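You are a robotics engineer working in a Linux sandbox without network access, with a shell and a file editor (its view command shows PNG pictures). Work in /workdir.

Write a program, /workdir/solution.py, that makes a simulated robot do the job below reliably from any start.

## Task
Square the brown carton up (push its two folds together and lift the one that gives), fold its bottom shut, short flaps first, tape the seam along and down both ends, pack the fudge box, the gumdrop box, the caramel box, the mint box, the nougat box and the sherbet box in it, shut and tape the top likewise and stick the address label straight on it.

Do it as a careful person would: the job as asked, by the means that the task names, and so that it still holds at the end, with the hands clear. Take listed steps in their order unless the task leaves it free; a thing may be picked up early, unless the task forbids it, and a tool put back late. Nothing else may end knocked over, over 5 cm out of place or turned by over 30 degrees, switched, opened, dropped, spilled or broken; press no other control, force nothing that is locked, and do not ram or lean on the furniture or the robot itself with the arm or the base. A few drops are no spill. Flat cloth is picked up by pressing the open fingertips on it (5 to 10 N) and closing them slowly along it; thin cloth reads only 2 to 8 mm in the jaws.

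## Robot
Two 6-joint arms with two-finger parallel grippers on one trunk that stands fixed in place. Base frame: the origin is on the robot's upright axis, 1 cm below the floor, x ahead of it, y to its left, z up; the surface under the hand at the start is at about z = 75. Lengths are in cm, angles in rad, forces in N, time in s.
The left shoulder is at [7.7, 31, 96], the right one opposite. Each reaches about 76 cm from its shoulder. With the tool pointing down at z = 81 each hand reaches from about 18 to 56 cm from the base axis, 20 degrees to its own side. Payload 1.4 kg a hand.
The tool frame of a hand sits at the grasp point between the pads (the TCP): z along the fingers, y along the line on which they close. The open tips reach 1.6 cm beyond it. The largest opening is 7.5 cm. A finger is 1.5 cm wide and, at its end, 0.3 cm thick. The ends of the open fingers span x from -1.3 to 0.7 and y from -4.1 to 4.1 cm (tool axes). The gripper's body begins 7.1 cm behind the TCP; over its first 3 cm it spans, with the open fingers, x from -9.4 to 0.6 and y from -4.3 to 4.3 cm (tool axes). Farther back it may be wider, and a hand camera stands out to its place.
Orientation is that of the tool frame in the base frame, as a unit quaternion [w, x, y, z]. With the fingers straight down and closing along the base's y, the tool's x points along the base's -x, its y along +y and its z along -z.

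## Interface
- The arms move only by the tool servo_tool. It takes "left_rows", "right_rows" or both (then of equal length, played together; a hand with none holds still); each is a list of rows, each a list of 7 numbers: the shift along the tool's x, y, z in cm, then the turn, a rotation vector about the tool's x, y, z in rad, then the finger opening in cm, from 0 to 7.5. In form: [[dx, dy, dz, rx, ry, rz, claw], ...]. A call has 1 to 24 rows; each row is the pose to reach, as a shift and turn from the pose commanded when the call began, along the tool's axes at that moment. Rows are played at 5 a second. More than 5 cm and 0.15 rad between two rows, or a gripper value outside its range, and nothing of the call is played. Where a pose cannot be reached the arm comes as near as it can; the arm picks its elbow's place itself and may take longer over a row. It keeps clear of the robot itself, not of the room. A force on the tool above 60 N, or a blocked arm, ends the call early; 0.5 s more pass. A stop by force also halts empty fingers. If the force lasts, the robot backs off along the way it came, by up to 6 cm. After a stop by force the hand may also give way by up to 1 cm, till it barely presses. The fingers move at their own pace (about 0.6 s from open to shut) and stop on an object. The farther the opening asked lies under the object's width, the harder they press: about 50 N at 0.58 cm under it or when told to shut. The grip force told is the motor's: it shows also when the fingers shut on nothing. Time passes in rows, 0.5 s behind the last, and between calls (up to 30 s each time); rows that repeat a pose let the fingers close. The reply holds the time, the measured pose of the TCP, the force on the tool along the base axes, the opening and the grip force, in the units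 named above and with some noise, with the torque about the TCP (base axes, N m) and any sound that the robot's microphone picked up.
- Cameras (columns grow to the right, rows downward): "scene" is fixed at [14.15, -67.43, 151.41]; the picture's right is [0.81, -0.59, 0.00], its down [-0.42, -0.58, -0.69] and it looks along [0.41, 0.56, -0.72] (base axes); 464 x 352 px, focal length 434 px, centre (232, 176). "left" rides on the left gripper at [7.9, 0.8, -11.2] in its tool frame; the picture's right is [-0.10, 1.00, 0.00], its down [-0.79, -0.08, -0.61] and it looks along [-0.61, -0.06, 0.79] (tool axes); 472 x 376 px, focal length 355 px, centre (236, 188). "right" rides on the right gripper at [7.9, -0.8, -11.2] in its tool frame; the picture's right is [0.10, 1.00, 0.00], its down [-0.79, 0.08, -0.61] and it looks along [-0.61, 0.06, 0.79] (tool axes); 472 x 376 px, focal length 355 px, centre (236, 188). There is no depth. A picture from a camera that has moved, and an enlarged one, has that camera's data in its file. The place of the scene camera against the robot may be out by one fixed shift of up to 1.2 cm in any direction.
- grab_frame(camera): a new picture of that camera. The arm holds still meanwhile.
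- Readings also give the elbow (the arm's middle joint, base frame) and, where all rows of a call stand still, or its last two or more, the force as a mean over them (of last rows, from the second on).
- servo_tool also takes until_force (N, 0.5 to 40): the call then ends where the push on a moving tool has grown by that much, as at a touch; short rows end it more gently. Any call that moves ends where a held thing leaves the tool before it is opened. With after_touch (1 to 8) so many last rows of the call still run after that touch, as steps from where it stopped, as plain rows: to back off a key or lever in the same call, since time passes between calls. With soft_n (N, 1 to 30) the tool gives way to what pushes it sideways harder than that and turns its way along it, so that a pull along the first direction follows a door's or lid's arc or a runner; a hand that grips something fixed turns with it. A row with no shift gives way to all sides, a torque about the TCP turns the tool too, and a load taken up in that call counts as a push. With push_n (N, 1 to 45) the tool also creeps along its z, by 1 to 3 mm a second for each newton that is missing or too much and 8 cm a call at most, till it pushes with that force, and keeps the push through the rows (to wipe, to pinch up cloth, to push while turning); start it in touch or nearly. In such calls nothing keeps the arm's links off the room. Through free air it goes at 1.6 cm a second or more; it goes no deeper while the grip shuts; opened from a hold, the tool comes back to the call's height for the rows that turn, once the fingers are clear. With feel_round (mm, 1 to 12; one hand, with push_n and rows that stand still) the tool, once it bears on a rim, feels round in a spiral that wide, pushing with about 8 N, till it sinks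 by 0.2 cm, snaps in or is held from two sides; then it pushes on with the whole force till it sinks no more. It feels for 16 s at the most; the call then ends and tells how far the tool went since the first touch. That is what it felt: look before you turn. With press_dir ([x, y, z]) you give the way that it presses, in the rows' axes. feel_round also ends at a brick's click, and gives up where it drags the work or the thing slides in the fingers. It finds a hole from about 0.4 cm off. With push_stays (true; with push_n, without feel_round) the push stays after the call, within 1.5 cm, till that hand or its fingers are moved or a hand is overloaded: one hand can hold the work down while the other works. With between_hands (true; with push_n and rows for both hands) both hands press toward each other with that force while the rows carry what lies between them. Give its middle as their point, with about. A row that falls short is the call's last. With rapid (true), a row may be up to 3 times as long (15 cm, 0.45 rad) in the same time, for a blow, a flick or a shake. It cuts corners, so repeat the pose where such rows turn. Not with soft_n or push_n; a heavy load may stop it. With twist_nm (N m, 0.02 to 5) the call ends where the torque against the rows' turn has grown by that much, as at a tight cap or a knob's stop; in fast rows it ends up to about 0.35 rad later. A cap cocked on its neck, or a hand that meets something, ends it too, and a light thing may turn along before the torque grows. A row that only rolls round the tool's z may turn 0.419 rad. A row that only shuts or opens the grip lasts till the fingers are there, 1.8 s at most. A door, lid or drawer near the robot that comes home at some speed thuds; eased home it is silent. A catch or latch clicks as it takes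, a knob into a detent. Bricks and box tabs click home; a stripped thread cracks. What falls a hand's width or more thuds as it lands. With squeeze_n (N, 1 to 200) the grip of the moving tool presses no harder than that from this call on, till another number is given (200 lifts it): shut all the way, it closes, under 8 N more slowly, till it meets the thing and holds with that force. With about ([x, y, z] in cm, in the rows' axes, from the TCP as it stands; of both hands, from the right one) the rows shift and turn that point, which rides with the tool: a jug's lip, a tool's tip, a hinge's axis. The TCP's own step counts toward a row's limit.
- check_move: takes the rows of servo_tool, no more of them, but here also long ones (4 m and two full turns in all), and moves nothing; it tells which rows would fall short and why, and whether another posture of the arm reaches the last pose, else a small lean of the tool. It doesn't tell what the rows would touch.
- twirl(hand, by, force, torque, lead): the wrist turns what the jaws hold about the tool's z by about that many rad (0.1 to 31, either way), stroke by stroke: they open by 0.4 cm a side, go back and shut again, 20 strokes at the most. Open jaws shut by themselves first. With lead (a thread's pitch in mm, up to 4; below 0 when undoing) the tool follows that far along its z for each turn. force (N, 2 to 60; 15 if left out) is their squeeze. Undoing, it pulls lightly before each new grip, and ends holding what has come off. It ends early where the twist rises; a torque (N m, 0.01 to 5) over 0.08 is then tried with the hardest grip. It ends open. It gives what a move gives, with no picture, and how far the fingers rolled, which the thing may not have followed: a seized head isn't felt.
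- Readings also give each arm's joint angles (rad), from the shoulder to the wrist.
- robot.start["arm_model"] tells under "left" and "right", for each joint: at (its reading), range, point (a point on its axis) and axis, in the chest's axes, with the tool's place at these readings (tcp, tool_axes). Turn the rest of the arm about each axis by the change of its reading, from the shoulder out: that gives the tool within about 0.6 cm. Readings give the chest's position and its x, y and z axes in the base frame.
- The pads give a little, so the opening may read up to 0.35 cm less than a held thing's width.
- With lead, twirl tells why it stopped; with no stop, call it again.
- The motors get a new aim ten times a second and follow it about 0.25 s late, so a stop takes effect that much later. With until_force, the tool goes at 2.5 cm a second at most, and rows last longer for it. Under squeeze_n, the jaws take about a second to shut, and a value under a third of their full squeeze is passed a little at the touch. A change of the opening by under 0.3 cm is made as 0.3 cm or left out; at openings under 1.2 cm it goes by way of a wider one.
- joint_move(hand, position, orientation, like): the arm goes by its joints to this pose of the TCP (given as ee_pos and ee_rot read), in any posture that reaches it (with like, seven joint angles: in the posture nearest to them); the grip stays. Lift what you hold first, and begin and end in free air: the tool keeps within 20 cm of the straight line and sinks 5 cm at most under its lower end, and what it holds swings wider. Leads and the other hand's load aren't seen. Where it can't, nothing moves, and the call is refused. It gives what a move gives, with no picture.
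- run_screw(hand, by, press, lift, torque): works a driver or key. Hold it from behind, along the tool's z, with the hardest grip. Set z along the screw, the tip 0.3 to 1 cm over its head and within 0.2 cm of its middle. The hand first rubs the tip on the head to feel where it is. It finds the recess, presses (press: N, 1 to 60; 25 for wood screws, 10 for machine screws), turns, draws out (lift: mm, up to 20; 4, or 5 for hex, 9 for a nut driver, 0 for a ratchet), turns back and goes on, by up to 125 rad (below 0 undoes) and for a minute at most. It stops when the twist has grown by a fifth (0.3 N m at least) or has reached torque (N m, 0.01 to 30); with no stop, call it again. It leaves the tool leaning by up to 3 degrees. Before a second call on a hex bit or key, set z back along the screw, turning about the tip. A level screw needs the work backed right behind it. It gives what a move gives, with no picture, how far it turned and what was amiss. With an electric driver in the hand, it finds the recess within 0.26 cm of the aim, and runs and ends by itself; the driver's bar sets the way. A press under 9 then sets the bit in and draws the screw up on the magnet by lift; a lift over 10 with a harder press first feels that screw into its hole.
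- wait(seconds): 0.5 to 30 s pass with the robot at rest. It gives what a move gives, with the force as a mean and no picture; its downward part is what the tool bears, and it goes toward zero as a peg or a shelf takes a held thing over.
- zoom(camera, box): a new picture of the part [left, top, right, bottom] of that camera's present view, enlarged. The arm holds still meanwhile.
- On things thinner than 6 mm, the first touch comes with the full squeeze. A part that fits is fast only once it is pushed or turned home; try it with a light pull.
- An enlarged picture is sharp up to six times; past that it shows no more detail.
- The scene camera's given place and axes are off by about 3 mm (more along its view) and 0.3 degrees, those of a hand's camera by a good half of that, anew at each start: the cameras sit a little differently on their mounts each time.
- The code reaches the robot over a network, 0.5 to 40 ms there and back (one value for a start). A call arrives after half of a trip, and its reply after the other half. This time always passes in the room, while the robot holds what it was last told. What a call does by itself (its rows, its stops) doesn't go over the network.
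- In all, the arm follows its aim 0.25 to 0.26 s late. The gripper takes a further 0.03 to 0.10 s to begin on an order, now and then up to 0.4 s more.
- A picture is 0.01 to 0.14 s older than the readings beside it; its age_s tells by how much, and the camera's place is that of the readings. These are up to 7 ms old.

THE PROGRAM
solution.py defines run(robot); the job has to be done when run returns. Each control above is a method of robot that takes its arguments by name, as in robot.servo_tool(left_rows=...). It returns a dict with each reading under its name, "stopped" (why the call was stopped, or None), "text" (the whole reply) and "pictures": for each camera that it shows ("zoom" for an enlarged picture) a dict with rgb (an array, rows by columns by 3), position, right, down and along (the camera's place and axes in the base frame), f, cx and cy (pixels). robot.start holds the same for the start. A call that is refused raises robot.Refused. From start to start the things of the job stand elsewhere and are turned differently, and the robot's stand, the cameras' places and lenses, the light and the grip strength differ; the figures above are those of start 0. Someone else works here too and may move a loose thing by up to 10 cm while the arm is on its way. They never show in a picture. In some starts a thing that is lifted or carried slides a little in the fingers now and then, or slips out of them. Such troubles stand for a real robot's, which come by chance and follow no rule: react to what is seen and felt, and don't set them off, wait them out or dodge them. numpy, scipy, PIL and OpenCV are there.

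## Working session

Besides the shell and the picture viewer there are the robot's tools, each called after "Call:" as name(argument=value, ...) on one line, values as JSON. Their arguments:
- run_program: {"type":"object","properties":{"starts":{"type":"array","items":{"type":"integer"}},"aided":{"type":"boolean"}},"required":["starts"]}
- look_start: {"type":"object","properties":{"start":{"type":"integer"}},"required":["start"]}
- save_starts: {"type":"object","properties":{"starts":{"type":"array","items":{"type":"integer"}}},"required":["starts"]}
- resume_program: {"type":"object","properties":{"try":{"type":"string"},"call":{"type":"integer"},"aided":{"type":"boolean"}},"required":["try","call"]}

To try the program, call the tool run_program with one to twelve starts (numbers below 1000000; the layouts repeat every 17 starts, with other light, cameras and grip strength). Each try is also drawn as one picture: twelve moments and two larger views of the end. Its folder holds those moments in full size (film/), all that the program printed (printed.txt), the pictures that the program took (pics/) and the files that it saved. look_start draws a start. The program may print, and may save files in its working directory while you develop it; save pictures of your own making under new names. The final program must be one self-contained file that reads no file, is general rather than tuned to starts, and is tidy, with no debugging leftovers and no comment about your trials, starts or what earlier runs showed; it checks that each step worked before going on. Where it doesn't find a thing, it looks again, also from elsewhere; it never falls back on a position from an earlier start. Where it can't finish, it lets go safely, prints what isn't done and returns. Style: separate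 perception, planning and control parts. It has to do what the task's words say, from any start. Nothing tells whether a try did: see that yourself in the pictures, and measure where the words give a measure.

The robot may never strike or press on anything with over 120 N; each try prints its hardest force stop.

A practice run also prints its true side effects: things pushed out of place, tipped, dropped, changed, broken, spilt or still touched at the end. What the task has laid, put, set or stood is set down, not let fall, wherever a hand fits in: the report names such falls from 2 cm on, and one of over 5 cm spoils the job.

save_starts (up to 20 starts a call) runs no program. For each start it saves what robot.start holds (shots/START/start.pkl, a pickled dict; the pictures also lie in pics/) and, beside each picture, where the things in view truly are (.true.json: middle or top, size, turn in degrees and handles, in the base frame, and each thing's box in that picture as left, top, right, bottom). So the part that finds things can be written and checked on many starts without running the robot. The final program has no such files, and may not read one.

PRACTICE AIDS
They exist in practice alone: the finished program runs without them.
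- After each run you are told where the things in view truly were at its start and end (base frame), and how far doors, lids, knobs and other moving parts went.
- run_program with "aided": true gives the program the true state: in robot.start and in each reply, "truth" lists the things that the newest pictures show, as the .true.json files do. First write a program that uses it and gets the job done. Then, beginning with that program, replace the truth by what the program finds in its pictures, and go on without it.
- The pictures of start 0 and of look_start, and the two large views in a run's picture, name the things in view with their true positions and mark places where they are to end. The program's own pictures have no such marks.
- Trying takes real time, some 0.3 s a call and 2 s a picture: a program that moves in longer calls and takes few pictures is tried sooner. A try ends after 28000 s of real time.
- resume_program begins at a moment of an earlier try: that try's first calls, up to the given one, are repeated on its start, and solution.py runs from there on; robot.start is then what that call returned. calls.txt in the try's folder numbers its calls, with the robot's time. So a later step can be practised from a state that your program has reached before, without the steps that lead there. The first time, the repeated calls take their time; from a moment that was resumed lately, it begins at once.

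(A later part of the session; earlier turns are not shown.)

```bash
cd /workdir && cat src/a_geometry.py src/b_arm.py src/c_things.py
```

```text
"""Erect a carton, tape its bottom, pack six boxes, tape its top and label it.

Parts: geometry, models (arms and things), perception, planning, control, and the job's steps.
Lengths are in cm and forces in N. Joint angles are in rad, all other angles in degrees.
"""
import itertools
from dataclasses import dataclass, field, replace

import cv2
import numpy as np
from scipy.optimize import least_squares
from scipy.spatial.transform import Rotation

# =============================================================================================
# Geometry. Poses are 4x4 matrices; most helpers also take stacks of their arguments.
# =============================================================================================

X, Y, UP = np.eye(3)


def sin(degrees):
    return np.sin(np.radians(degrees))


def cos(degrees):
    return np.cos(np.radians(degrees))


def bearing(vector):
    return np.degrees(np.arctan2(vector[1], vector[0]))


def wrap(degrees, period=360):
    return (degrees + period / 2) % period - period / 2


def norm(vector):
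    return np.linalg.norm(vector, axis=-1)


def unit(vector):
    vector = np.asarray(vector, float)
    return vector / np.maximum(norm(vector), 1e-9)[..., None]


def spin(axis, radians):
    """Rotation about the coordinate axis 0, 1 or 2."""
    i, j = (axis + 1) % 3, (axis + 2) % 3
    c, s = np.cos(radians), np.sin(radians)
    matrix = np.zeros(np.shape(radians) + (3, 3))
    matrix[..., axis, axis] = 1
    matrix[..., i, i], matrix[..., i, j], matrix[..., j, i], matrix[..., j, j] = c, -s, s, c
    return matrix


def pose(place=(0, 0, 0), axes=np.eye(3)):
    place = np.asarray(place, float)
    matrix = np.zeros(np.broadcast_shapes(place.shape[:-1], axes.shape[:-2]) + (4, 4))
    matrix[..., :3, :3], matrix[..., :3, 3], matrix[..., 3, 3] = axes, place, 1
    return matrix


def vec(x, y, z):
    return np.stack(np.broadcast_arrays(x, y, z), -1).astype(float)


def shift(x=0, y=0, z=0):
    return pose(vec(x, y, z))


def rot_x(degrees):
    return pose(axes=spin(0, np.radians(degrees)))


def rot_y(degrees):
    return pose(axes=spin(1, np.radians(degrees)))


def rot_z(degrees):
    return pose(axes=spin(2, np.radians(degrees)))


def twist(values):
    """Pose from a shift and a rotation vector."""
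    return pose(values[:3], Rotation.from_rotvec(values[3:], degrees=True).as_matrix())


def place_of(matrix):
    return matrix[..., :3, 3]


def inverse(matrix):
    axes = np.swapaxes(matrix[..., :3, :3], -1, -2)
    return pose(-(axes @ matrix[..., :3, 3:])[..., 0], axes)


def apply(matrix, points):
    """One point, or rows of points, taken from the pose's frame into its parent's."""
    points = np.asarray(points, float)
    if points.ndim == 1:
        return matrix[..., :3, :3] @ points + place_of(matrix)
    return points @ np.swapaxes(matrix[..., :3, :3], -1, -2) + matrix[..., None, :3, 3]


def turn_between(first, second):
    return Rotation.from_matrix(first[:3, :3].T @ second[:3, :3]).as_rotvec()


def blend(first, second, part):
    axes = first[:3, :3] @ Rotation.from_rotvec(part * turn_between(first, second)).as_matrix()
    return pose(place_of(first) + part * (place_of(second) - place_of(first)), axes)


def grid(*values):
    """Every combination of the values, as one flat array for each."""
    return [axis.ravel() for axis in np.meshgrid(*values, indexing='ij')]


CORNERS = np.array(list(itertools.product((-1., 1.), repeat=3)))
FACES = [[0, 1, 3, 2], [4, 6, 7, 5], [0, 4, 5, 1], [2, 3, 7, 6], [1, 5, 7, 3]]


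@dataclass
class Block:
    """A cuboid: the pose of its middle and half its size."""
    frame: np.ndarray
    half: np.ndarray

    def corners(self):
        return apply(self.frame, CORNERS * np.asarray(self.half)[..., None, :])

    def faces(self):
        """The four sides and the top."""
        return self.corners()[..., FACES, :]

    def distance(self, points):
        beyond = np.abs((points - place_of(self.frame)) @ self.frame[:3, :3]) - self.half
        return norm(np.maximum(beyond, 0)) + np.minimum(beyond.max(-1), 0)


class Trouble(Exception):
    """A step could not be planned or did not turn out as it should."""


# =============================================================================================
# Model of the arms
# =============================================================================================

HANDS = ('left', 'right')
OTHER = {'left': 'right', 'right': 'left'}
SIDE = {'left': -1, 'right': 1}
JOINT_RANGE = np.array([[-2.58, -1.535, 0.035, -1.535, -1.535, -2.059],
                        [2.58, 2.059, 3.054, 1.535, 1.535, 2.059]])
STIFFNESS = np.array([8000, 8000, 8000, 1000, 1000, 1000.])     # N cm per rad
UPPER_ARM, FOREARM, WRIST_LINK, ELBOW_SET = 26.4, 25.22, 7.4, 0.24
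WRIST_TO_TOOL = np.array([4.4, 0, 16.62])
FINGERTIP = np.array([-0.3, 0, 1.6])
OPEN = 7.5
PEDESTAL = Block(shift(2, 0, 85), np.array([15.3, 50, 4]))

# Balls (x, y, z, radius) in the tool frame that cover the hand and one shut finger.
HAND_BALLS = np.array([[-4.4, 0, -14.5, 3.3], [-4.4, 0, -11.5, 3.3], [-7, 2.6, -8.8, 2.6],
                       [-7, -2.6, -8.8, 2.6], [-1.8, 2.6, -8.8, 2.6], [-1.8, -2.6, -8.8, 2.6],
                       [1.5, 0, -12.5, 1], [3.5, 0, -12.3, 1], [5.5, 0, -12, 1], [8.3, 0, -11.7, 2]])
FINGER_BALLS = np.array([[-4.5, 1, -5.3, 2], [-1.7, 1, -4, 2], [-1, 0.8, -2, 1.5],
                         [-0.5, 0.5, -0.3, 1], [-0.3, 0.3, 1, 0.7]])
LINK_RADIUS = 3.8


def fingertip_at(point, attitude):
    """Tool pose that has the fingertip at the point."""
    return pose(point, attitude[..., :3, :3]) @ pose(-FINGERTIP)


def hand_camera(hand):
    """The camera's pose in the tool frame."""
    along, right = unit([-0.61, 0.06 * SIDE[hand], 0.79]), unit([0.1 * SIDE[hand], 1, 0])
    right = unit(right - along * (along @ right))
    return pose([7.9, -0.8 * SIDE[hand], -11.2], np.c_[right, np.cross(along, right), along])


class Arm:
    """Kinematics of one arm, given the errors of its mount and of its joint readings."""

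    def __init__(self, hand, mount_error=np.zeros(6), joint_error=np.zeros(6)):
        self.base = shift(6, -30 * SIDE[hand], 96) @ twist(mount_error)
        self.joint_error = np.radians(joint_error)

    def chain(self, joints):
        """Tool pose, and the points shoulder, elbow, wrist, hand root and wrist motor."""
        q = np.moveaxis(joints + self.joint_error, -1, 0)
        swing = self.base[:3, :3] @ spin(2, q[0])
        shoulder = place_of(self.base) + 2 * swing[..., 0]
        elbow = shoulder + UPPER_ARM * (swing @ spin(1, q[1]))[..., 2]
        wrist = elbow + FOREARM * (swing @ spin(1, q[1] + q[2] - ELBOW_SET))[..., 2]
        link = swing @ spin(1, q[1] + q[2] + q[3])
        root = wrist + WRIST_LINK * link[..., 2]
        axes = link @ spin(0, q[4]) @ spin(2, q[5])
        return pose(root + axes @ WRIST_TO_TOOL, axes), (shoulder, elbow, wrist, root, root - 6.5 * link[..., 0])

    def tool(self, joints):
        return self.chain(joints)[0]

    def solve(self, tool):
        """Joint readings for a tool pose, and the margin to their limits (below 0: out of reach)."""
        local = inverse(self.base) @ tool
        root = apply(local, -WRIST_TO_TOOL)
        swing = np.arctan2(root[..., 1], root[..., 0])
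        axes = spin(2, -swing) @ local[..., :3, :3]
        pitch = np.arctan2(axes[..., 0, 2], axes[..., 2, 2]) % (2 * np.pi)
        out = norm(root[..., :2]) - 2 - WRIST_LINK * np.sin(pitch)
        up = root[..., 2] - WRIST_LINK * np.cos(pitch)
        span = np.hypot(out, up)
        bend = np.arccos(np.clip((span ** 2 - UPPER_ARM ** 2 - FOREARM ** 2) / (2 * UPPER_ARM * FOREARM), -1, 1))
        lean = np.arctan2(out, up) - np.arctan2(FOREARM * np.sin(bend), UPPER_ARM + FOREARM * np.cos(bend))
        joints = np.stack([swing, lean, bend + ELBOW_SET, pitch - lean - bend - ELBOW_SET,
                           -np.arcsin(np.clip(axes[..., 1, 2], -1, 1)),
                           np.arctan2(axes[..., 1, 0], axes[..., 1, 1])], -1) - self.joint_error
        margin = np.minimum(joints - JOINT_RANGE[0], JOINT_RANGE[1] - joints).min(-1)
        return joints, np.minimum(margin, (UPPER_ARM + FOREARM - span) / 10)

    def balls(self, joints, gap, load=None):
        """Middles and radii of balls that cover the load, arm and hand; the fingertips come last."""
        tool, (shoulder, elbow, wrist, root, motor) = self.chain(joints)
        parts = np.linspace(0.2, 1, 5)
        links = np.stack([shoulder + part * (elbow - shoulder) for part in parts[1:]]
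                         + [elbow + part * (wrist - elbow) for part in parts] + [root, motor], -2)
        finger = FINGER_BALLS + [0, gap / 2, 0, 0]
        fingers = np.stack([finger, finger * [1, -1, 1, 1]], 1).reshape(-1, 4)
        local = np.vstack(([] if load is None else [load]) + [HAND_BALLS, fingers])
        return (np.concatenate([links, apply(tool, local[:, :3])], -2),
                np.r_[np.full(links.shape[-2], LINK_RADIUS), local[:, 3]])

    def pressing(self, tool, force, point=FINGERTIP):
        """The pose to aim at so that the soft arm, stopped at `tool`, pushes with the force there."""
        joints = self.solve(tool)[0]
        nudged = apply(self.tool(joints + 1e-5 * np.eye(7, 6, -1)), point)
        return self.tool(joints + (nudged[1:] - nudged[0]) / 1e-5 @ force / STIFFNESS)


# =============================================================================================
# Models of the things
# =============================================================================================

CARD = 0.3          # thickness of the carton's card
FLAPS = 'NRFL'      # near, right, far and left, as the robot sees them; N and F are the long ones


def rectangle(length, width):
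    return CORNERS[FACES[-1]] * [length / 2, width / 2, 0]


@dataclass(frozen=True)
class Thing:
    """Something on the table. While it is being looked for, its fields may be arrays of guesses."""
    x: float
    y: float
    table: float
    yaw: float
    scale: float = 1.

    frame = property(lambda self: shift(self.x, self.y, self.table) @ rot_z(self.yaw))
    place = property(lambda self: vec(self.x, self.y, self.table))

    def point(self, along, across, up):
        return self.place + (self.frame[..., :3, :3] @ vec(along, across, up)[..., None])[..., 0]

    def way(self, along, across, up):
        return self.point(along, across, up) - self.place

    def moved_to(self, frame):
        return replace(self, x=frame[0, 3], y=frame[1, 3], yaw=bearing(frame[:3, 0]))


@dataclass(frozen=True)
class Carton(Thing):
    """The carton. Its frame is on the table under its middle, x along its length to the right.

    The flap angles are those of the end that is worked on, from 0 (open) to 90 (shut). That end is
    on top, or faces the robot while the carton is lying.
    """
    corner: float = 2.          # angle between the walls: 0 flat, 90 square
    N: float = 0.
    R: float = 0.
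    F: float = 0.
    L: float = 0.
    lying: bool = True
    other_end_shut: bool = False

    length = property(lambda self: 24.0 * self.scale)       # inside measures
    width = property(lambda self: 17.0 * self.scale)
    wall = property(lambda self: 10.1 * self.scale)
    flap = property(lambda self: self.width / 2)
    rim = property(lambda self: self.wall + (CARD / 2 if self.other_end_shut else self.flap))
    top = property(lambda self: self.rim + CARD / 2)        # of the shut long flaps
    end = property(lambda self: self.length / 2 + CARD)     # x of the right wall's outside

    def span(self, name):
        return self.length if name in 'NF' else self.width

    def hinge(self, name):
        """Frame in the middle of a flap's crease: x along it, y inward, z along the open flap."""
        tube = self.frame
        if self.lying:
            whole = self.rim + self.flap
            tube = tube @ shift(0, whole / 2, CARD + self.width / 2 * sin(self.corner)) @ rot_x(90)
        if name in 'FL':
            tube = tube @ rot_z(180)
        if name in 'NF':
            middle = shift(-self.width / 2 * cos(self.corner), -self.width / 2 * sin(self.corner), self.rim)
        else:
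            middle = shift(self.length / 2, 0, self.rim - CARD) @ rot_z(self.corner)
        return tube @ middle @ shift(y=-CARD / 2)

    def flap_frame(self, name, angle=None):
        return self.hinge(name) @ rot_x(-np.asarray(getattr(self, name) if angle is None else angle))

    def panels(self):
        """Frame, half width and half height of the four walls and then of the four flaps."""
        heights = [self.rim if name in 'NF' else self.rim - 1.5 * CARD for name in FLAPS]
        walls = [(self.hinge(name) @ shift(z=-height / 2), self.span(name) / 2, height / 2)
                 for name, height in zip(FLAPS, heights)]
        return walls + [(self.flap_frame(name) @ shift(z=self.flap / 2), self.span(name) / 2 - CARD, self.flap / 2)
                        for name in FLAPS]

    def faces(self):
        outsides = [apply(frame, vec(wide, CARD / 2, high)[..., None, :] * CORNERS[FACES[2]])
                    for frame, wide, high in self.panels()]
        return np.stack(np.broadcast_arrays(*outsides), -3)

    def blocks(self, without=''):
        return [Block(frame, vec(wide, CARD / 2, high))
                for name, (frame, wide, high) in zip('....' + FLAPS, self.panels()) if name not in without]


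@dataclass(frozen=True)
class Box(Thing):
    """A box of sweets, with x along its longer side on the table."""
    shape: tuple = (7.5, 5., 3.)

    size = property(lambda self: np.multiply.outer(self.scale, self.shape))
    middle = property(lambda self: self.frame @ shift(z=self.size[..., 2] / 2))

    def blocks(self):
        return [Block(self.middle, self.size / 2)]

    def faces(self):
        return self.blocks()[0].faces()


# In the order of packing: the usual size, the hue of the box and that of the band on it.
BOXES = {'fudge': ((8.0, 5.2, 3.4), 55, -55), 'gumdrop': ((7.8, 5.0, 2.8), 0, -88),
         'caramel': ((7.5, 5.0, 3.25), -53, -130), 'mint': ((7.05, 4.55, 2.2), -128, 0),
         'nougat': ((8.0, 4.45, 2.8), 128, 0), 'sherbet': ((7.25, 4.8, 3.0), -87, -87)}


@dataclass(frozen=True)
class Gun(Thing):
    """The tape gun on its side. Its own frame is at the handle's end, in the middle of the tape's width."""
    HALF_WIDTH = 2.9
    ROLLER, ROLLER_RADIUS = np.array([29.45, -3.3, 0]), 1.25
    ROLL = np.array([19.2, 2.5, 0])
    WEIGHT, WEIGHT_AT = 4.3, np.array([18.5, 1, 0])
    BALLS = np.array([[1, 0, 0, 1.7], [4, 0, 0, 1.7], [7, 0, 0, 1.7], [21.6, 2.5, 0, 3.4], [16.8, 2.5, 0, 3.4],
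                      [19.2, 4.9, 0, 3.4], [19.2, 0, 0, 3.4], [25, -1.5, 0, 3], [28.6, -2, 0, 2.7]])

    own_frame = property(lambda self: self.frame @ shift(z=self.HALF_WIDTH))

    def blocks(self):
        return [Block(self.own_frame @ shift(6.2, 0, -0.7), vec(6.2, 1.1, 1.9)),
                Block(self.own_frame @ shift(19.2, 2.3), vec(5.3, 5.5, 2.9)),
                Block(self.own_frame @ shift(27.5, -1.5), vec(3.2, 3.1, 2.9))]

    def faces(self):
        """The red parts: the handle and the hub of the roll."""
        hub = self.own_frame[..., None, :, :] @ pose(self.ROLL + 2.5 * UP) @ rot_z(np.arange(0, 180, 30))
        return np.concatenate([self.blocks()[0].faces(), apply(hub, rectangle(7.4, 2))], -3)


@dataclass(frozen=True)
class Label(Thing):
    """The label, with x along it away from the end that overhangs its feeder."""
    height: float = 7.5
    LENGTH, WIDTH = 11.4, 7.6

    def blocks(self):
        return [Block(self.frame @ shift(2.6, 0, self.height / 2), vec(5.9, 6, self.height / 2)),
                Block(self.frame @ shift(z=self.height), vec(self.LENGTH / 2, self.WIDTH / 2, 0.5))]

    def faces(self):
        return apply(self.frame @ shift(z=self.height), rectangle(self.LENGTH, self.WIDTH))[..., None, :, :]


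@dataclass(frozen=True)
class Board(Thing):
    """The leaning board with the instructions. Its frame is on its front edge, x away from the robot."""

    def blocks(self):
        return [Block(self.frame @ rot_y(28) @ shift(10, 0, 15), vec(10, 26, 15)),
                Block(self.frame @ shift(30, 0, 40), vec(10, 90, 40))]
```

```bash
cd /workdir && cat src/d_vision.py src/d_w_calib.py src/e_find.py
```

```text
# =============================================================================================
# Perception: fitting models to pictures
# =============================================================================================

CARTON_TINT = np.array([0.20, -0.33])


def ramp(value, low, high):
    return np.clip((value - low) / (high - low), 0, 1)


class View:
    """A picture, its camera's pose, and where the robot may be in the way.

    A tint is (log red/green, log blue/green): shading hardly changes it.
    """

    def __init__(self, picture, frame):
        self.frame, self.focal = frame, picture['f']
        self.centre = np.array([picture['cx'], picture['cy']]) - 0.5
        self.level = np.log(cv2.GaussianBlur(picture['rgb'].astype(np.float32), (0, 0), 0.8) + 4)
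        self.light = self.level.max(-1)
        self.tint = self.level[..., ::2] - self.level[..., 1:2]
        self.size = np.array(self.light.shape[::-1])
        self.hidden = np.zeros(self.light.shape, bool)
        self.grey, self.brown, self.table_light = np.zeros(2), CARTON_TINT, np.median(self.light)

    def rays(self, pixels):
        """Unit directions in the camera's frame."""
        slope = (pixels - self.centre) / self.focal
        return unit(vec(slope[..., 0], slope[..., 1], 1))

    def pixels(self, seen):
        """Pixels of points given in the camera's frame."""
        return seen[..., :2] / np.maximum(seen[..., 2:], 0.1) * self.focal + self.centre

    def project(self, points):
        return self.pixels(apply(inverse(self.frame), points))

    def on_level(self, pixels, height):
        rays = self.rays(pixels) @ self.frame[:3, :3].T
        return place_of(self.frame) + rays * (height - self.frame[2, 3]) / np.minimum(rays[..., 2:], -1e-3)

    def shows(self, pixels):
        return ((pixels >= 0) & (pixels <= self.size - 1)).all(-1)

    def sample(self, image, pixels):
        index = np.clip(np.rint(pixels), 0, self.size - 1).astype(int)
        return image[index[..., 1], index[..., 0]]

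    def lattice(self, step=1):
        return np.dstack(np.meshgrid(np.arange(0, self.size[0], step), np.arange(0, self.size[1], step)))

    def hide(self, middles, radii):
        mask = self.hidden.astype(np.uint8)
        for seen, radius in zip(apply(inverse(self.frame), middles), radii):
            if seen[2] > 2 * radius:
                size = self.focal * radius * norm(seen) / seen[2] ** 2
                cv2.circle(mask, np.rint(self.pixels(seen)).astype(int).tolist(), int(size), 1, -1)
        self.hidden = mask > 0


def beyond_outline(faces, rays):
    """By what angle each ray misses the outline of the faces (negative within it), in a camera's frame."""
    sides = unit(np.cross(faces, np.roll(faces, -1, -2)))
    sides *= -np.sign((sides * faces.mean(-2, keepdims=True)).sum(-1, keepdims=True))
    misses = sides.astype(np.float32).reshape(-1, 3) @ rays.astype(np.float32).T
    return misses.reshape(*sides.shape[:-1], -1).max(-2).min(-2)


def covered(faces, points):
    """Which points lie behind one of the rectangular faces, in a camera's frame."""
    origin = faces[..., 0, :]
    first, second = faces[..., 1, :] - origin, faces[..., 3, :] - origin
    axes = np.stack([np.cross(first, second), first / norm(first)[..., None] ** 2,
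                     second / norm(second)[..., None] ** 2]).astype(np.float32)
    offsets = (axes * origin).sum(-1, keepdims=True).astype(np.float32)
    along = axes @ np.swapaxes(points, -1, -2).astype(np.float32)
    part = offsets[0] / (along[0] + 1e-9)
    within = (np.abs(part * along[1:] - offsets[1:] - 0.5) < 0.5).all(0)
    return (within & (part > 0) & (part < 1 - 0.6 / norm(points)[..., None, :])).any(-2)


class Sighting:
    """What one view says about one thing.

    `likeness` gives for each pixel how much it looks like the thing: from -1, over 0 where the
    picture cannot tell, to 1.
    """

    def __init__(self, view, likeness):
        self.view = view
        self.likeness = np.where(view.hidden, np.maximum(likeness, 0), likeness).astype(np.float32)

    def attend(self, points, slack):
        """Prepare to score guesses that lie within `slack` of the points."""
        view = self.view
        self.density = view.focal / norm(points.mean(0) - place_of(view.frame))
        pixels = view.project(points)
        low = np.clip(pixels.min(0) - slack * self.density, 0, view.size - 1)
        high = np.clip(pixels.max(0) + slack * self.density, low + 1, view.size)
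        step = max(1., np.sqrt(np.prod(high - low) / 1500))
        spots = np.stack(grid(np.arange(low[0], high[0], step), np.arange(low[1], high[1], step)), -1)
        spots += np.random.default_rng(0).uniform(-0.5, 0.5, spots.shape) * step
        self.rays = view.rays(spots)
        self.gains = view.sample(cv2.GaussianBlur(self.likeness, (0, 0), step / 4), spots) * (step / self.density) ** 2
        slopes = [cv2.Sobel(view.level, cv2.CV_32F, *order, scale=1 / 8) for order in ((1, 0), (0, 1))]
        reach = max(1, int(0.2 * self.density))
        self.edges = np.stack([cv2.GaussianBlur(
            cv2.dilate(ramp(np.abs(slopes[0] * np.float32(cos(angle)) + slopes[1] * np.float32(sin(angle))).max(-1),
                            0.015, 0.06) * ~view.hidden, np.ones((2 * reach + 1,) * 2)), (0, 0), reach)
            for angle in range(0, 180, 30)]) - 0.3 * ~view.hidden

    def score(self, faces):
        """For each guess: the area of likeness that it covers, and the length of edges that it explains."""
        seen = apply(inverse(self.view.frame), faces)
        area = (beyond_outline(seen, self.rays) < 0) @ self.gains
        starts = seen.reshape(len(seen), -1, 1, 3)
        runs = np.roll(seen, -1, -2).reshape(starts.shape) - starts
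        points = starts + runs * np.linspace(0.1, 0.9, 5)[:, None]
        pixels = self.view.pixels(points)
        ways = pixels[:, :, 3:4] - pixels[:, :, 2:3]
        bins = np.rint(np.arctan2(ways[..., 0], -ways[..., 1]) * 6 / np.pi).astype(int) % 6
        index = np.clip(np.rint(pixels), 0, self.view.size - 1).astype(int)
        shown = self.view.shows(pixels) & ~covered(seen, points.reshape(len(seen), -1, 3)).reshape(pixels.shape[:-1])
        length = (self.edges[bins, index[..., 1], index[..., 0]] * shown * norm(ways)).sum((1, 2)) / self.density
        return area + 0.3 * length

    def contour(self, near=None, most=250):
        """Rays along the border of what looks like the thing, where nothing hides it."""
        inside = (self.likeness > 0).astype(np.uint8)
        inside = cv2.morphologyEx(inside, cv2.MORPH_OPEN, np.ones((3, 3)))
        border = (inside > cv2.erode(inside, np.ones((3, 3)))) & (cv2.erode(self.likeness, np.ones((5, 5))) < -0.4)
        pixels = np.argwhere(border & ~self.view.hidden)[:, ::-1]
        smooth = cv2.GaussianBlur(self.likeness, (0, 0), 1.)
        slope = np.stack([self.view.sample(cv2.Sobel(smooth, cv2.CV_32F, *order, scale=1 / 8), pixels)
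                          for order in ((1, 0), (0, 1))], -1)
        depth = np.clip(self.view.sample(smooth, pixels) / (norm(slope) + 1e-6), -2, 2)
        rays = self.view.rays(pixels - depth[:, None] * unit(slope))
        if near is not None:
            faces, slack = near
            seen = apply(inverse(self.view.frame), faces)
            rays = rays[np.abs(beyond_outline(seen, rays)) * norm(seen).mean() < slack]
        return rays[::len(rays) // most + 1]


def varied(thing, names, values):
    return replace(thing, **dict(zip(names, np.moveaxis(values, -1, 0))))


def search(thing, spread, sightings, rounds=12, crowd=120):
    """Vary the fields named in `spread` until the thing fits the sightings; gives it and its score."""
    names, sigma = list(spread), np.array(list(spread.values()), float)
    start = np.array([getattr(thing, name) for name in names], float)
    for sighting in sightings:
        sighting.attend(thing.faces().reshape(-1, 3), 3 + 2 * spread.get('x', 0))

    def scores(guesses):
        faces = varied(thing, names, guesses).faces()
        return sum(sighting.score(faces) for sighting in sightings) - 0.1 * norm((guesses - start) / sigma) ** 2

    dice = np.random.default_rng(0)
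    guesses = np.vstack([start, start + sigma * dice.normal(size=(3 * crowd, len(names)))])
    values = scores(guesses)
    for reach in np.geomspace(0.7, 0.06, rounds):
        best = np.argsort(-values)[:crowd // 8]
        steps = dice.standard_t(2, size=(crowd, len(names))) * (dice.random((crowd, len(names))) < 0.5)
        first, second, third = guesses[dice.choice(best, (3, crowd))]
        fresh = first + 0.5 * (second - third) * dice.random((crowd, 1)) + 0.6 * reach * sigma * steps
        fresh = np.clip(fresh, start - 3 * sigma, start + 3 * sigma)
        guesses, values = np.vstack([guesses[best], fresh]), np.r_[values[best], scores(fresh)]
    return varied(thing, names, guesses[values.argmax()]), values.max()


def refine(thing, spread, sightings):
    """Lay the outline of a nearly placed thing onto its contours."""
    names, sigma = list(spread), np.array(list(spread.values()), float)
    start = np.array([getattr(thing, name) for name in names], float)
    contours = [(inverse(sighting.view.frame), sighting.contour((thing.faces(), 1.))) for sighting in sightings]

    def misses(steps):
        faces = varied(thing, names, start + sigma * steps).faces()
        seen = [apply(camera, faces) for camera, _ in contours]
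        return np.concatenate([beyond_outline(faces, rays) * norm(faces).mean() / 0.15
                               for faces, (_, rays) in zip(seen, contours)])

    return varied(thing, names, start + sigma * robust_fit(misses, len(names)))


def robust_fit(misses, count, scales=(2, 1, 1, 1)):
    """Gauss-Newton steps for values of unit spread; misses far beyond the present scale count little."""
    values = np.zeros(count)
    for scale in scales:
        miss = misses(values)
        slopes = np.stack([misses(values + 0.01 * step) - miss for step in np.eye(count)], -1) / 0.01
        weighted = slopes.T * 0.2 / (scale ** 2 + miss ** 2)
        values = values - np.linalg.solve(weighted @ slopes + np.eye(count), weighted @ miss + values)
    return values


def agreement(thing, sighting):
    """The share of the thing's visible outline that looks like it, and the share of it that is visible."""
    view, corners = sighting.view, thing.faces().reshape(-1, 3)
    pixels = np.clip(view.project(corners), -view.size, 2 * view.size)
    spots = np.stack(grid(*np.linspace(pixels.min(0), pixels.max(0), 40).T), -1)
    spots = spots[beyond_outline(apply(inverse(view.frame), thing.faces()), view.rays(spots)) < 0]
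    likeness = view.sample(sighting.likeness, spots) * view.shows(spots)
    return (likeness > 0).sum() / max(1, (likeness != 0).sum()), (likeness != 0).sum() / max(1, len(spots))


# =============================================================================================
# Perception: where the cameras and tools truly are
# =============================================================================================

FINGER_OUTLINE = np.array([[0.3, 0, 1.7], [0.3, 0.4, 1.7], [0.6, 0, -7], [0.6, 2.4, -7], [0.2, 2.3, -5.5],
                           [-8, 0, -6], [-8, 2, -6]])


@dataclass
class Shot:
    """A picture, and how the arms stood when it was taken."""
    camera: str
    picture: dict
    joints: dict
    gaps: dict
    loads: dict


@dataclass
class Calibration:
    """The errors of the arms and cameras, and how each camera shows grey and the carton's brown."""
    errors: np.ndarray = field(default_factory=lambda: np.zeros((7, 6)))
    colours: dict = field(default_factory=dict)

    # For each arm its mount, joints and camera; then the scene camera. In cm and degrees.
    SPREAD = np.array([[1.5, 1.5, 1.5, 1, 1, 1.5], [1, 1.5, 1.5, 3, 3, 3], [0.2] * 6] * 2
                      + [[0.8, 0.8, 0.8, 0.3, 0.3, 0.3]])

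    def arm(self, hand):
        return Arm(hand, *self.errors[3 * HANDS.index(hand):][:2])

    def camera(self, shot):
        if shot.camera == 'scene':
            picture = shot.picture
            axes = np.c_[picture['right'], picture['down'], picture['along']]
            return pose(picture['position'], axes) @ twist(self.errors[6])
        hand = shot.camera
        return self.arm(hand).tool(shot.joints[hand]) @ hand_camera(hand) @ twist(self.errors[3 * HANDS.index(hand) + 2])

    def view(self, shot):
        view = View(shot.picture, self.camera(shot))
        unlearnt = np.median(view.tint, (0, 1)), view.brown, view.table_light
        view.grey, view.brown, view.table_light = self.colours.get(shot.camera, unlearnt)
        view.tint -= view.grey
        coarse = view.lattice(4)
        mask = beyond_outline(apply(inverse(view.frame), PEDESTAL.faces()), view.rays(coarse.reshape(-1, 2))) < 0.015
        mask = cv2.resize(mask.reshape(coarse.shape[:2]).astype(np.uint8), view.size.tolist())
        if shot.camera in HANDS:
            mask[int(0.8 * view.size[1]):] = 1
            for side in (-1, 1):
                finger = (FINGER_OUTLINE + [0, shot.gaps[shot.camera] / 2, 0]) * [1, side, 1]
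                pixels = view.pixels(apply(inverse(hand_camera(shot.camera)), finger))
                cv2.fillConvexPoly(mask, cv2.convexHull(pixels.astype(np.int32)), 1)
            mask = cv2.dilate(mask, np.ones((11, 11)))
        view.hidden = mask > 0
        for hand in HANDS:
            middles, radii = self.arm(hand).balls(shot.joints[hand], shot.gaps[hand], shot.loads[hand])
            count = len(radii) - (len(HAND_BALLS) + 2 * len(FINGER_BALLS)) * (hand == shot.camera)
            foot = place_of(self.arm(hand).base) + np.outer([-5, 0, 5], UP)
            view.hide(np.vstack([foot, middles[:count]]), np.r_[[4.5] * 3, radii[:count]] + 1.2)
        return view

    def learn_colours(self, shots, carton):
        """From the flat carton and the table round it."""
        for camera in {shot.camera for shot in shots}:
            card, table = [], []
            for view in (self.view(shot) for shot in shots if shot.camera == camera):
                pixels = view.lattice(4)[~view.hidden[::4, ::4]]
                points = view.on_level(pixels, carton.table)
                distance = np.min([block.distance(points) for block in carton.blocks()], 0)
                colours = view.sample(np.dstack([view.tint + view.grey, view.light]), pixels)
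                card.append(colours[distance < 0.7])
                table.append(colours[(distance > 2) & (distance < 12)])
            card, table = np.median(np.vstack(card), 0), np.median(np.vstack(table), 0)
            self.colours[camera] = table[:2], card[:2] - table[:2], table[2]

    def fit(self, shots, carton):
        """Find the errors that make all pictures agree on the flat carton; gives it and the usual miss."""
        self.learn_colours(shots, carton)
        spread = dict(x=3, y=3, yaw=3, table=2, scale=0.01)
        start = np.array([getattr(carton, name) for name in spread])
        contours = [sight_carton(self.view(shot)).contour((carton.faces(), 5), most=100) for shot in shots]
        postures = {hand: np.array([shot.joints[hand] for shot in shots if shot.camera == hand]) for hand in HANDS}

        def adopt(values):
            self.errors = values[len(spread):].reshape(self.SPREAD.shape) * self.SPREAD
            return varied(carton, spread, start + values[:len(spread)] * list(spread.values()))

        def misses(values):
            faces = adopt(values).faces()
            seen = [apply(inverse(self.camera(shot)), faces) for shot in shots]
            outlines = [beyond_outline(faces, rays) * norm(faces).mean() / 0.15 for faces, rays in zip(seen, contours)]
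            strays = [place_of(self.arm(hand).tool(joints) - Arm(hand).tool(joints)).ravel() / 0.7
                      for hand, joints in postures.items()]
            return np.concatenate(outlines + strays)

        values = robust_fit(misses, len(spread) + self.errors.size, scales=(8, 8, 5, 5, 3, 3, 2, 2, 1.5, 1.5, 1.5))
        return adopt(values), 0.15 * np.median(np.abs(misses(values)))


# =============================================================================================
# Perception: finding the things
# =============================================================================================

def like_tint(view, tint, tolerance, palest=0.5, deepest=2.):
    """Likeness to a colour whose tint may be off sideways by the tolerance, and paler or deeper."""
    depth = view.tint @ (tint / (tint @ tint))
    off = np.abs(view.tint @ (unit(tint)[::-1] * [1, -1]))
    return 2 * np.minimum.reduce([ramp(depth, palest - 0.25, palest + 0.25), ramp(depth, deepest + 0.3, deepest - 0.3),
                                  ramp(off, 1.5 * tolerance, 0.5 * tolerance)]) - 1


def sight_carton(view):
    """Dark pixels, as in the carton's inside or on the robot, have no tint to go by."""
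    return Sighting(view, like_tint(view, view.brown, 0.13) * ramp(view.light, 3.6, 4.1))


def patches(mask, least):
    """Pixel lists of the mask's connected patches, largest first."""
    count, labels, stats, _ = cv2.connectedComponentsWithStats(mask.astype(np.uint8))
    order = 1 + np.argsort(-stats[1:, cv2.CC_STAT_AREA])
    return [np.argwhere(labels == label)[:, ::-1] for label in order[:8] if stats[label, cv2.CC_STAT_AREA] >= least]


def find_flat_carton(view, table):
    """The brown patch at table height, in front of the robot, that is most like the flat carton."""
    sighting, fits = sight_carton(view), []
    for patch in patches(cv2.erode(sighting.likeness, np.ones((5, 5))) > 0.5, 300)[:4]:
        x, y, _ = np.median(view.on_level(patch, table), 0)
        if 15 < x < 70 and abs(y) < 45:
            fits.append(search(Carton(x, y, table, -90), dict(x=4, y=6, yaw=15), [sighting], rounds=8))
    if fits:
        carton = refine(max(fits, key=lambda fit: fit[1])[0], dict(x=2, y=2, yaw=3, table=1), [sighting])
        match, visible = agreement(carton, sighting)
        if match > 0.9 and visible > 0.5:
            return carton
    return None


def like_hue(view, hue, least=0.3):
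    """From 0 to 1. Orange has to be deep, as the carton is a pale orange."""
    off = np.abs(wrap(np.degrees(np.arctan2(view.tint[..., 1], view.tint[..., 0])) - hue))
    near_brown = like_tint(view, view.brown, 0.11, deepest=1.6) > 0
    return ramp(off, 28, 14) * ramp(norm(view.tint), 0.4 * least, 1.6 * least) * ~near_brown


def best_contrast(guesses, views, images, inside, outside):
    """The guess for which the images, over all views, are highest at `inside` against `outside`."""
    points = apply(guesses.frame, np.vstack([inside, outside])).astype(np.float32)
    total, count = np.zeros((2, len(points)))
    for view, image in zip(views, images):
        pixels = view.project(points)
        values = np.where(view.shows(pixels), view.sample(np.where(view.hidden, np.nan, image), pixels), np.nan)
        steps = np.clip(values[:, :len(inside)] - values[:, len(inside):], -1, 1)
        total, count = total + np.nansum(steps, 1), count + np.isfinite(steps).sum(1)
    contrast = total / (count + 0.25 * len(inside) * np.sqrt(len(views)))
    return guesses.moved_to(guesses.frame[contrast.argmax()]), contrast.max()


def best_views(thing, views, most=5):
    """The views that show the thing whole and largest."""
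    corners = thing.faces().reshape(-1, 3)

    def worth(view):
        pixels = view.project(corners)
        share = (view.shows(pixels) & ~view.sample(view.hidden, pixels)).mean()
        return (share - 0.55) * min(10., view.focal / norm(place_of(view.frame) - thing.place))

    return [view for view in sorted(views, key=worth)[::-1][:most] if worth(view) > 0]


def fit_seed(seed, spread, views, likeness):
    """Fit a roughly found thing; gives it and its score, or None if the pictures do not bear it out."""
    sightings = [Sighting(view, likeness(view)) for view in best_views(seed, views)]
    if not sightings:
        return None, 0
    thing, score = search(seed, spread, sightings)
    thing = refine(thing, {name: 3 if name == 'yaw' else sigma / 3 for name, sigma in spread.items()}, sightings)
    if np.median([agreement(thing, sighting)[0] for sighting in sightings]) < 0.7:
        return None, 0
    return thing, score


def around(thing, reach, step, yaws):
    """Guesses within reach of a thing."""
    offsets = np.arange(-reach, reach + 0.1, step)
    x, y, yaw = grid(thing.x + offsets, thing.y + offsets, thing.yaw + np.asarray(yaws))
    return replace(thing, x=x, y=y, yaw=yaw)


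def ring(radius, height, count=8):
    angles = np.arange(count) * 360 / count
    return vec(radius * cos(angles), radius * sin(angles), height)


def find_box(name, expected, reach, views, others):
    """The named box within reach of where it is expected, but not on one of the other things."""
    shape, hue, band_hue = BOXES[name]
    guesses = around(expected, reach, 1, [0])
    free = np.all([block.distance(guesses.place + UP) > 1.5 for thing in others for block in thing.blocks()], 0)
    guesses = replace(guesses, x=guesses.x[free], y=guesses.y[free], yaw=expected.yaw)
    seed, contrast = best_contrast(guesses, views, [like_hue(view, hue) for view in views],
                                   np.vstack([ring(1.3, 2), ring(2.6, 1.5)]), ring(6.5, 2, 16))
    if contrast < 0.1:
        return None

    def likeness(view):
        coloured = np.maximum(like_hue(view, hue), like_hue(view, band_hue))
        white = ramp(view.light - view.table_light, 0.1, 0.25) * (norm(view.tint) < 0.25)
        return np.where(coloured > 0.5, 2 * coloured - 1, (2 * coloured - 1) * (1 - white))

    fits = [fit_seed(replace(seed, shape=tuple(shape[index] for index in order)),
                     dict(x=1.2, y=1.2, yaw=50, scale=0.05), views, likeness)
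            for order in ((0, 1, 2), (0, 2, 1), (1, 2, 0))]
    return fits[np.argmax(np.array([score for _, score in fits]) * [1.15, 1, 1])][0]


def find_gun(expected, reach, views):
    along = np.arange(1, 12, 1.5)
    inside = np.vstack([vec(along, 0, 3.5), Gun.ROLL + ring(2.5, 5.4)])
    outside = np.vstack([vec(along, 4 * (-1) ** np.arange(8), 3.5), Gun.ROLL + ring(5, 5.4)])
    seed, contrast = best_contrast(around(expected, reach, 1.5, range(-60, 61, 8)), views,
                                   [like_hue(view, 0, 0.25) for view in views], inside, outside)
    if contrast < 0.35:
        return None
    return fit_seed(seed, dict(x=1, y=1.5, yaw=5), views, lambda view: 2 * like_hue(view, 0, 0.25) - 1)[0]


def like_paper(view, label):
    light = cv2.morphologyEx(view.level.min(-1), cv2.MORPH_CLOSE, np.ones((5, 5)))
    spots = view.project(label.point(*grid(np.arange(-5, 6), np.arange(-3, 4), label.height)))
    white = np.percentile(view.sample(light, spots), 85)
    return 2 * ramp(light, white - 0.3, white - 0.05) - 1


def find_label(expected, reach, views):
    """The white label against the dark top of its feeder."""
    along, across = grid([-2, 0.3, 2.6, 4.8], [-1, 1])
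    inside = np.vstack([vec(along, 3 * across, expected.height), vec(4.8, [-2.5, 0, 2.5], expected.height),
                        vec(-4.8, [-3, 3], expected.height)])
    outside = np.vstack([vec(along, 4.8 * across, expected.height), vec(7, [-2.5, 0, 2.5, -4.8, 4.8], expected.height)])
    seed, contrast = best_contrast(around(expected, reach, 1.2, range(-60, 61, 10)), views,
                                   [view.light for view in views], inside, outside)
    if contrast < 0.4:
        return None
    return fit_seed(seed, dict(x=1, y=1, yaw=6, height=0.2), views, lambda view: like_paper(view, seed))[0]


def find_edge(start, yaw, distances, length, views):
    """A straight line on the table where it gets darker, going outward from `start` in the direction `yaw`."""
    distance, turn = grid(distances, range(-16, 17, 2))
    guesses = Thing(start[0] + distance * cos(yaw), start[1] + distance * sin(yaw), start[2], yaw + turn)
    along = np.linspace(-length / 2, length / 2, 24)
    return best_contrast(guesses, views, [4 * view.level[..., 1] for view in views],
                         vec(-0.8, along, 0), vec(0.8, along, 0))
```

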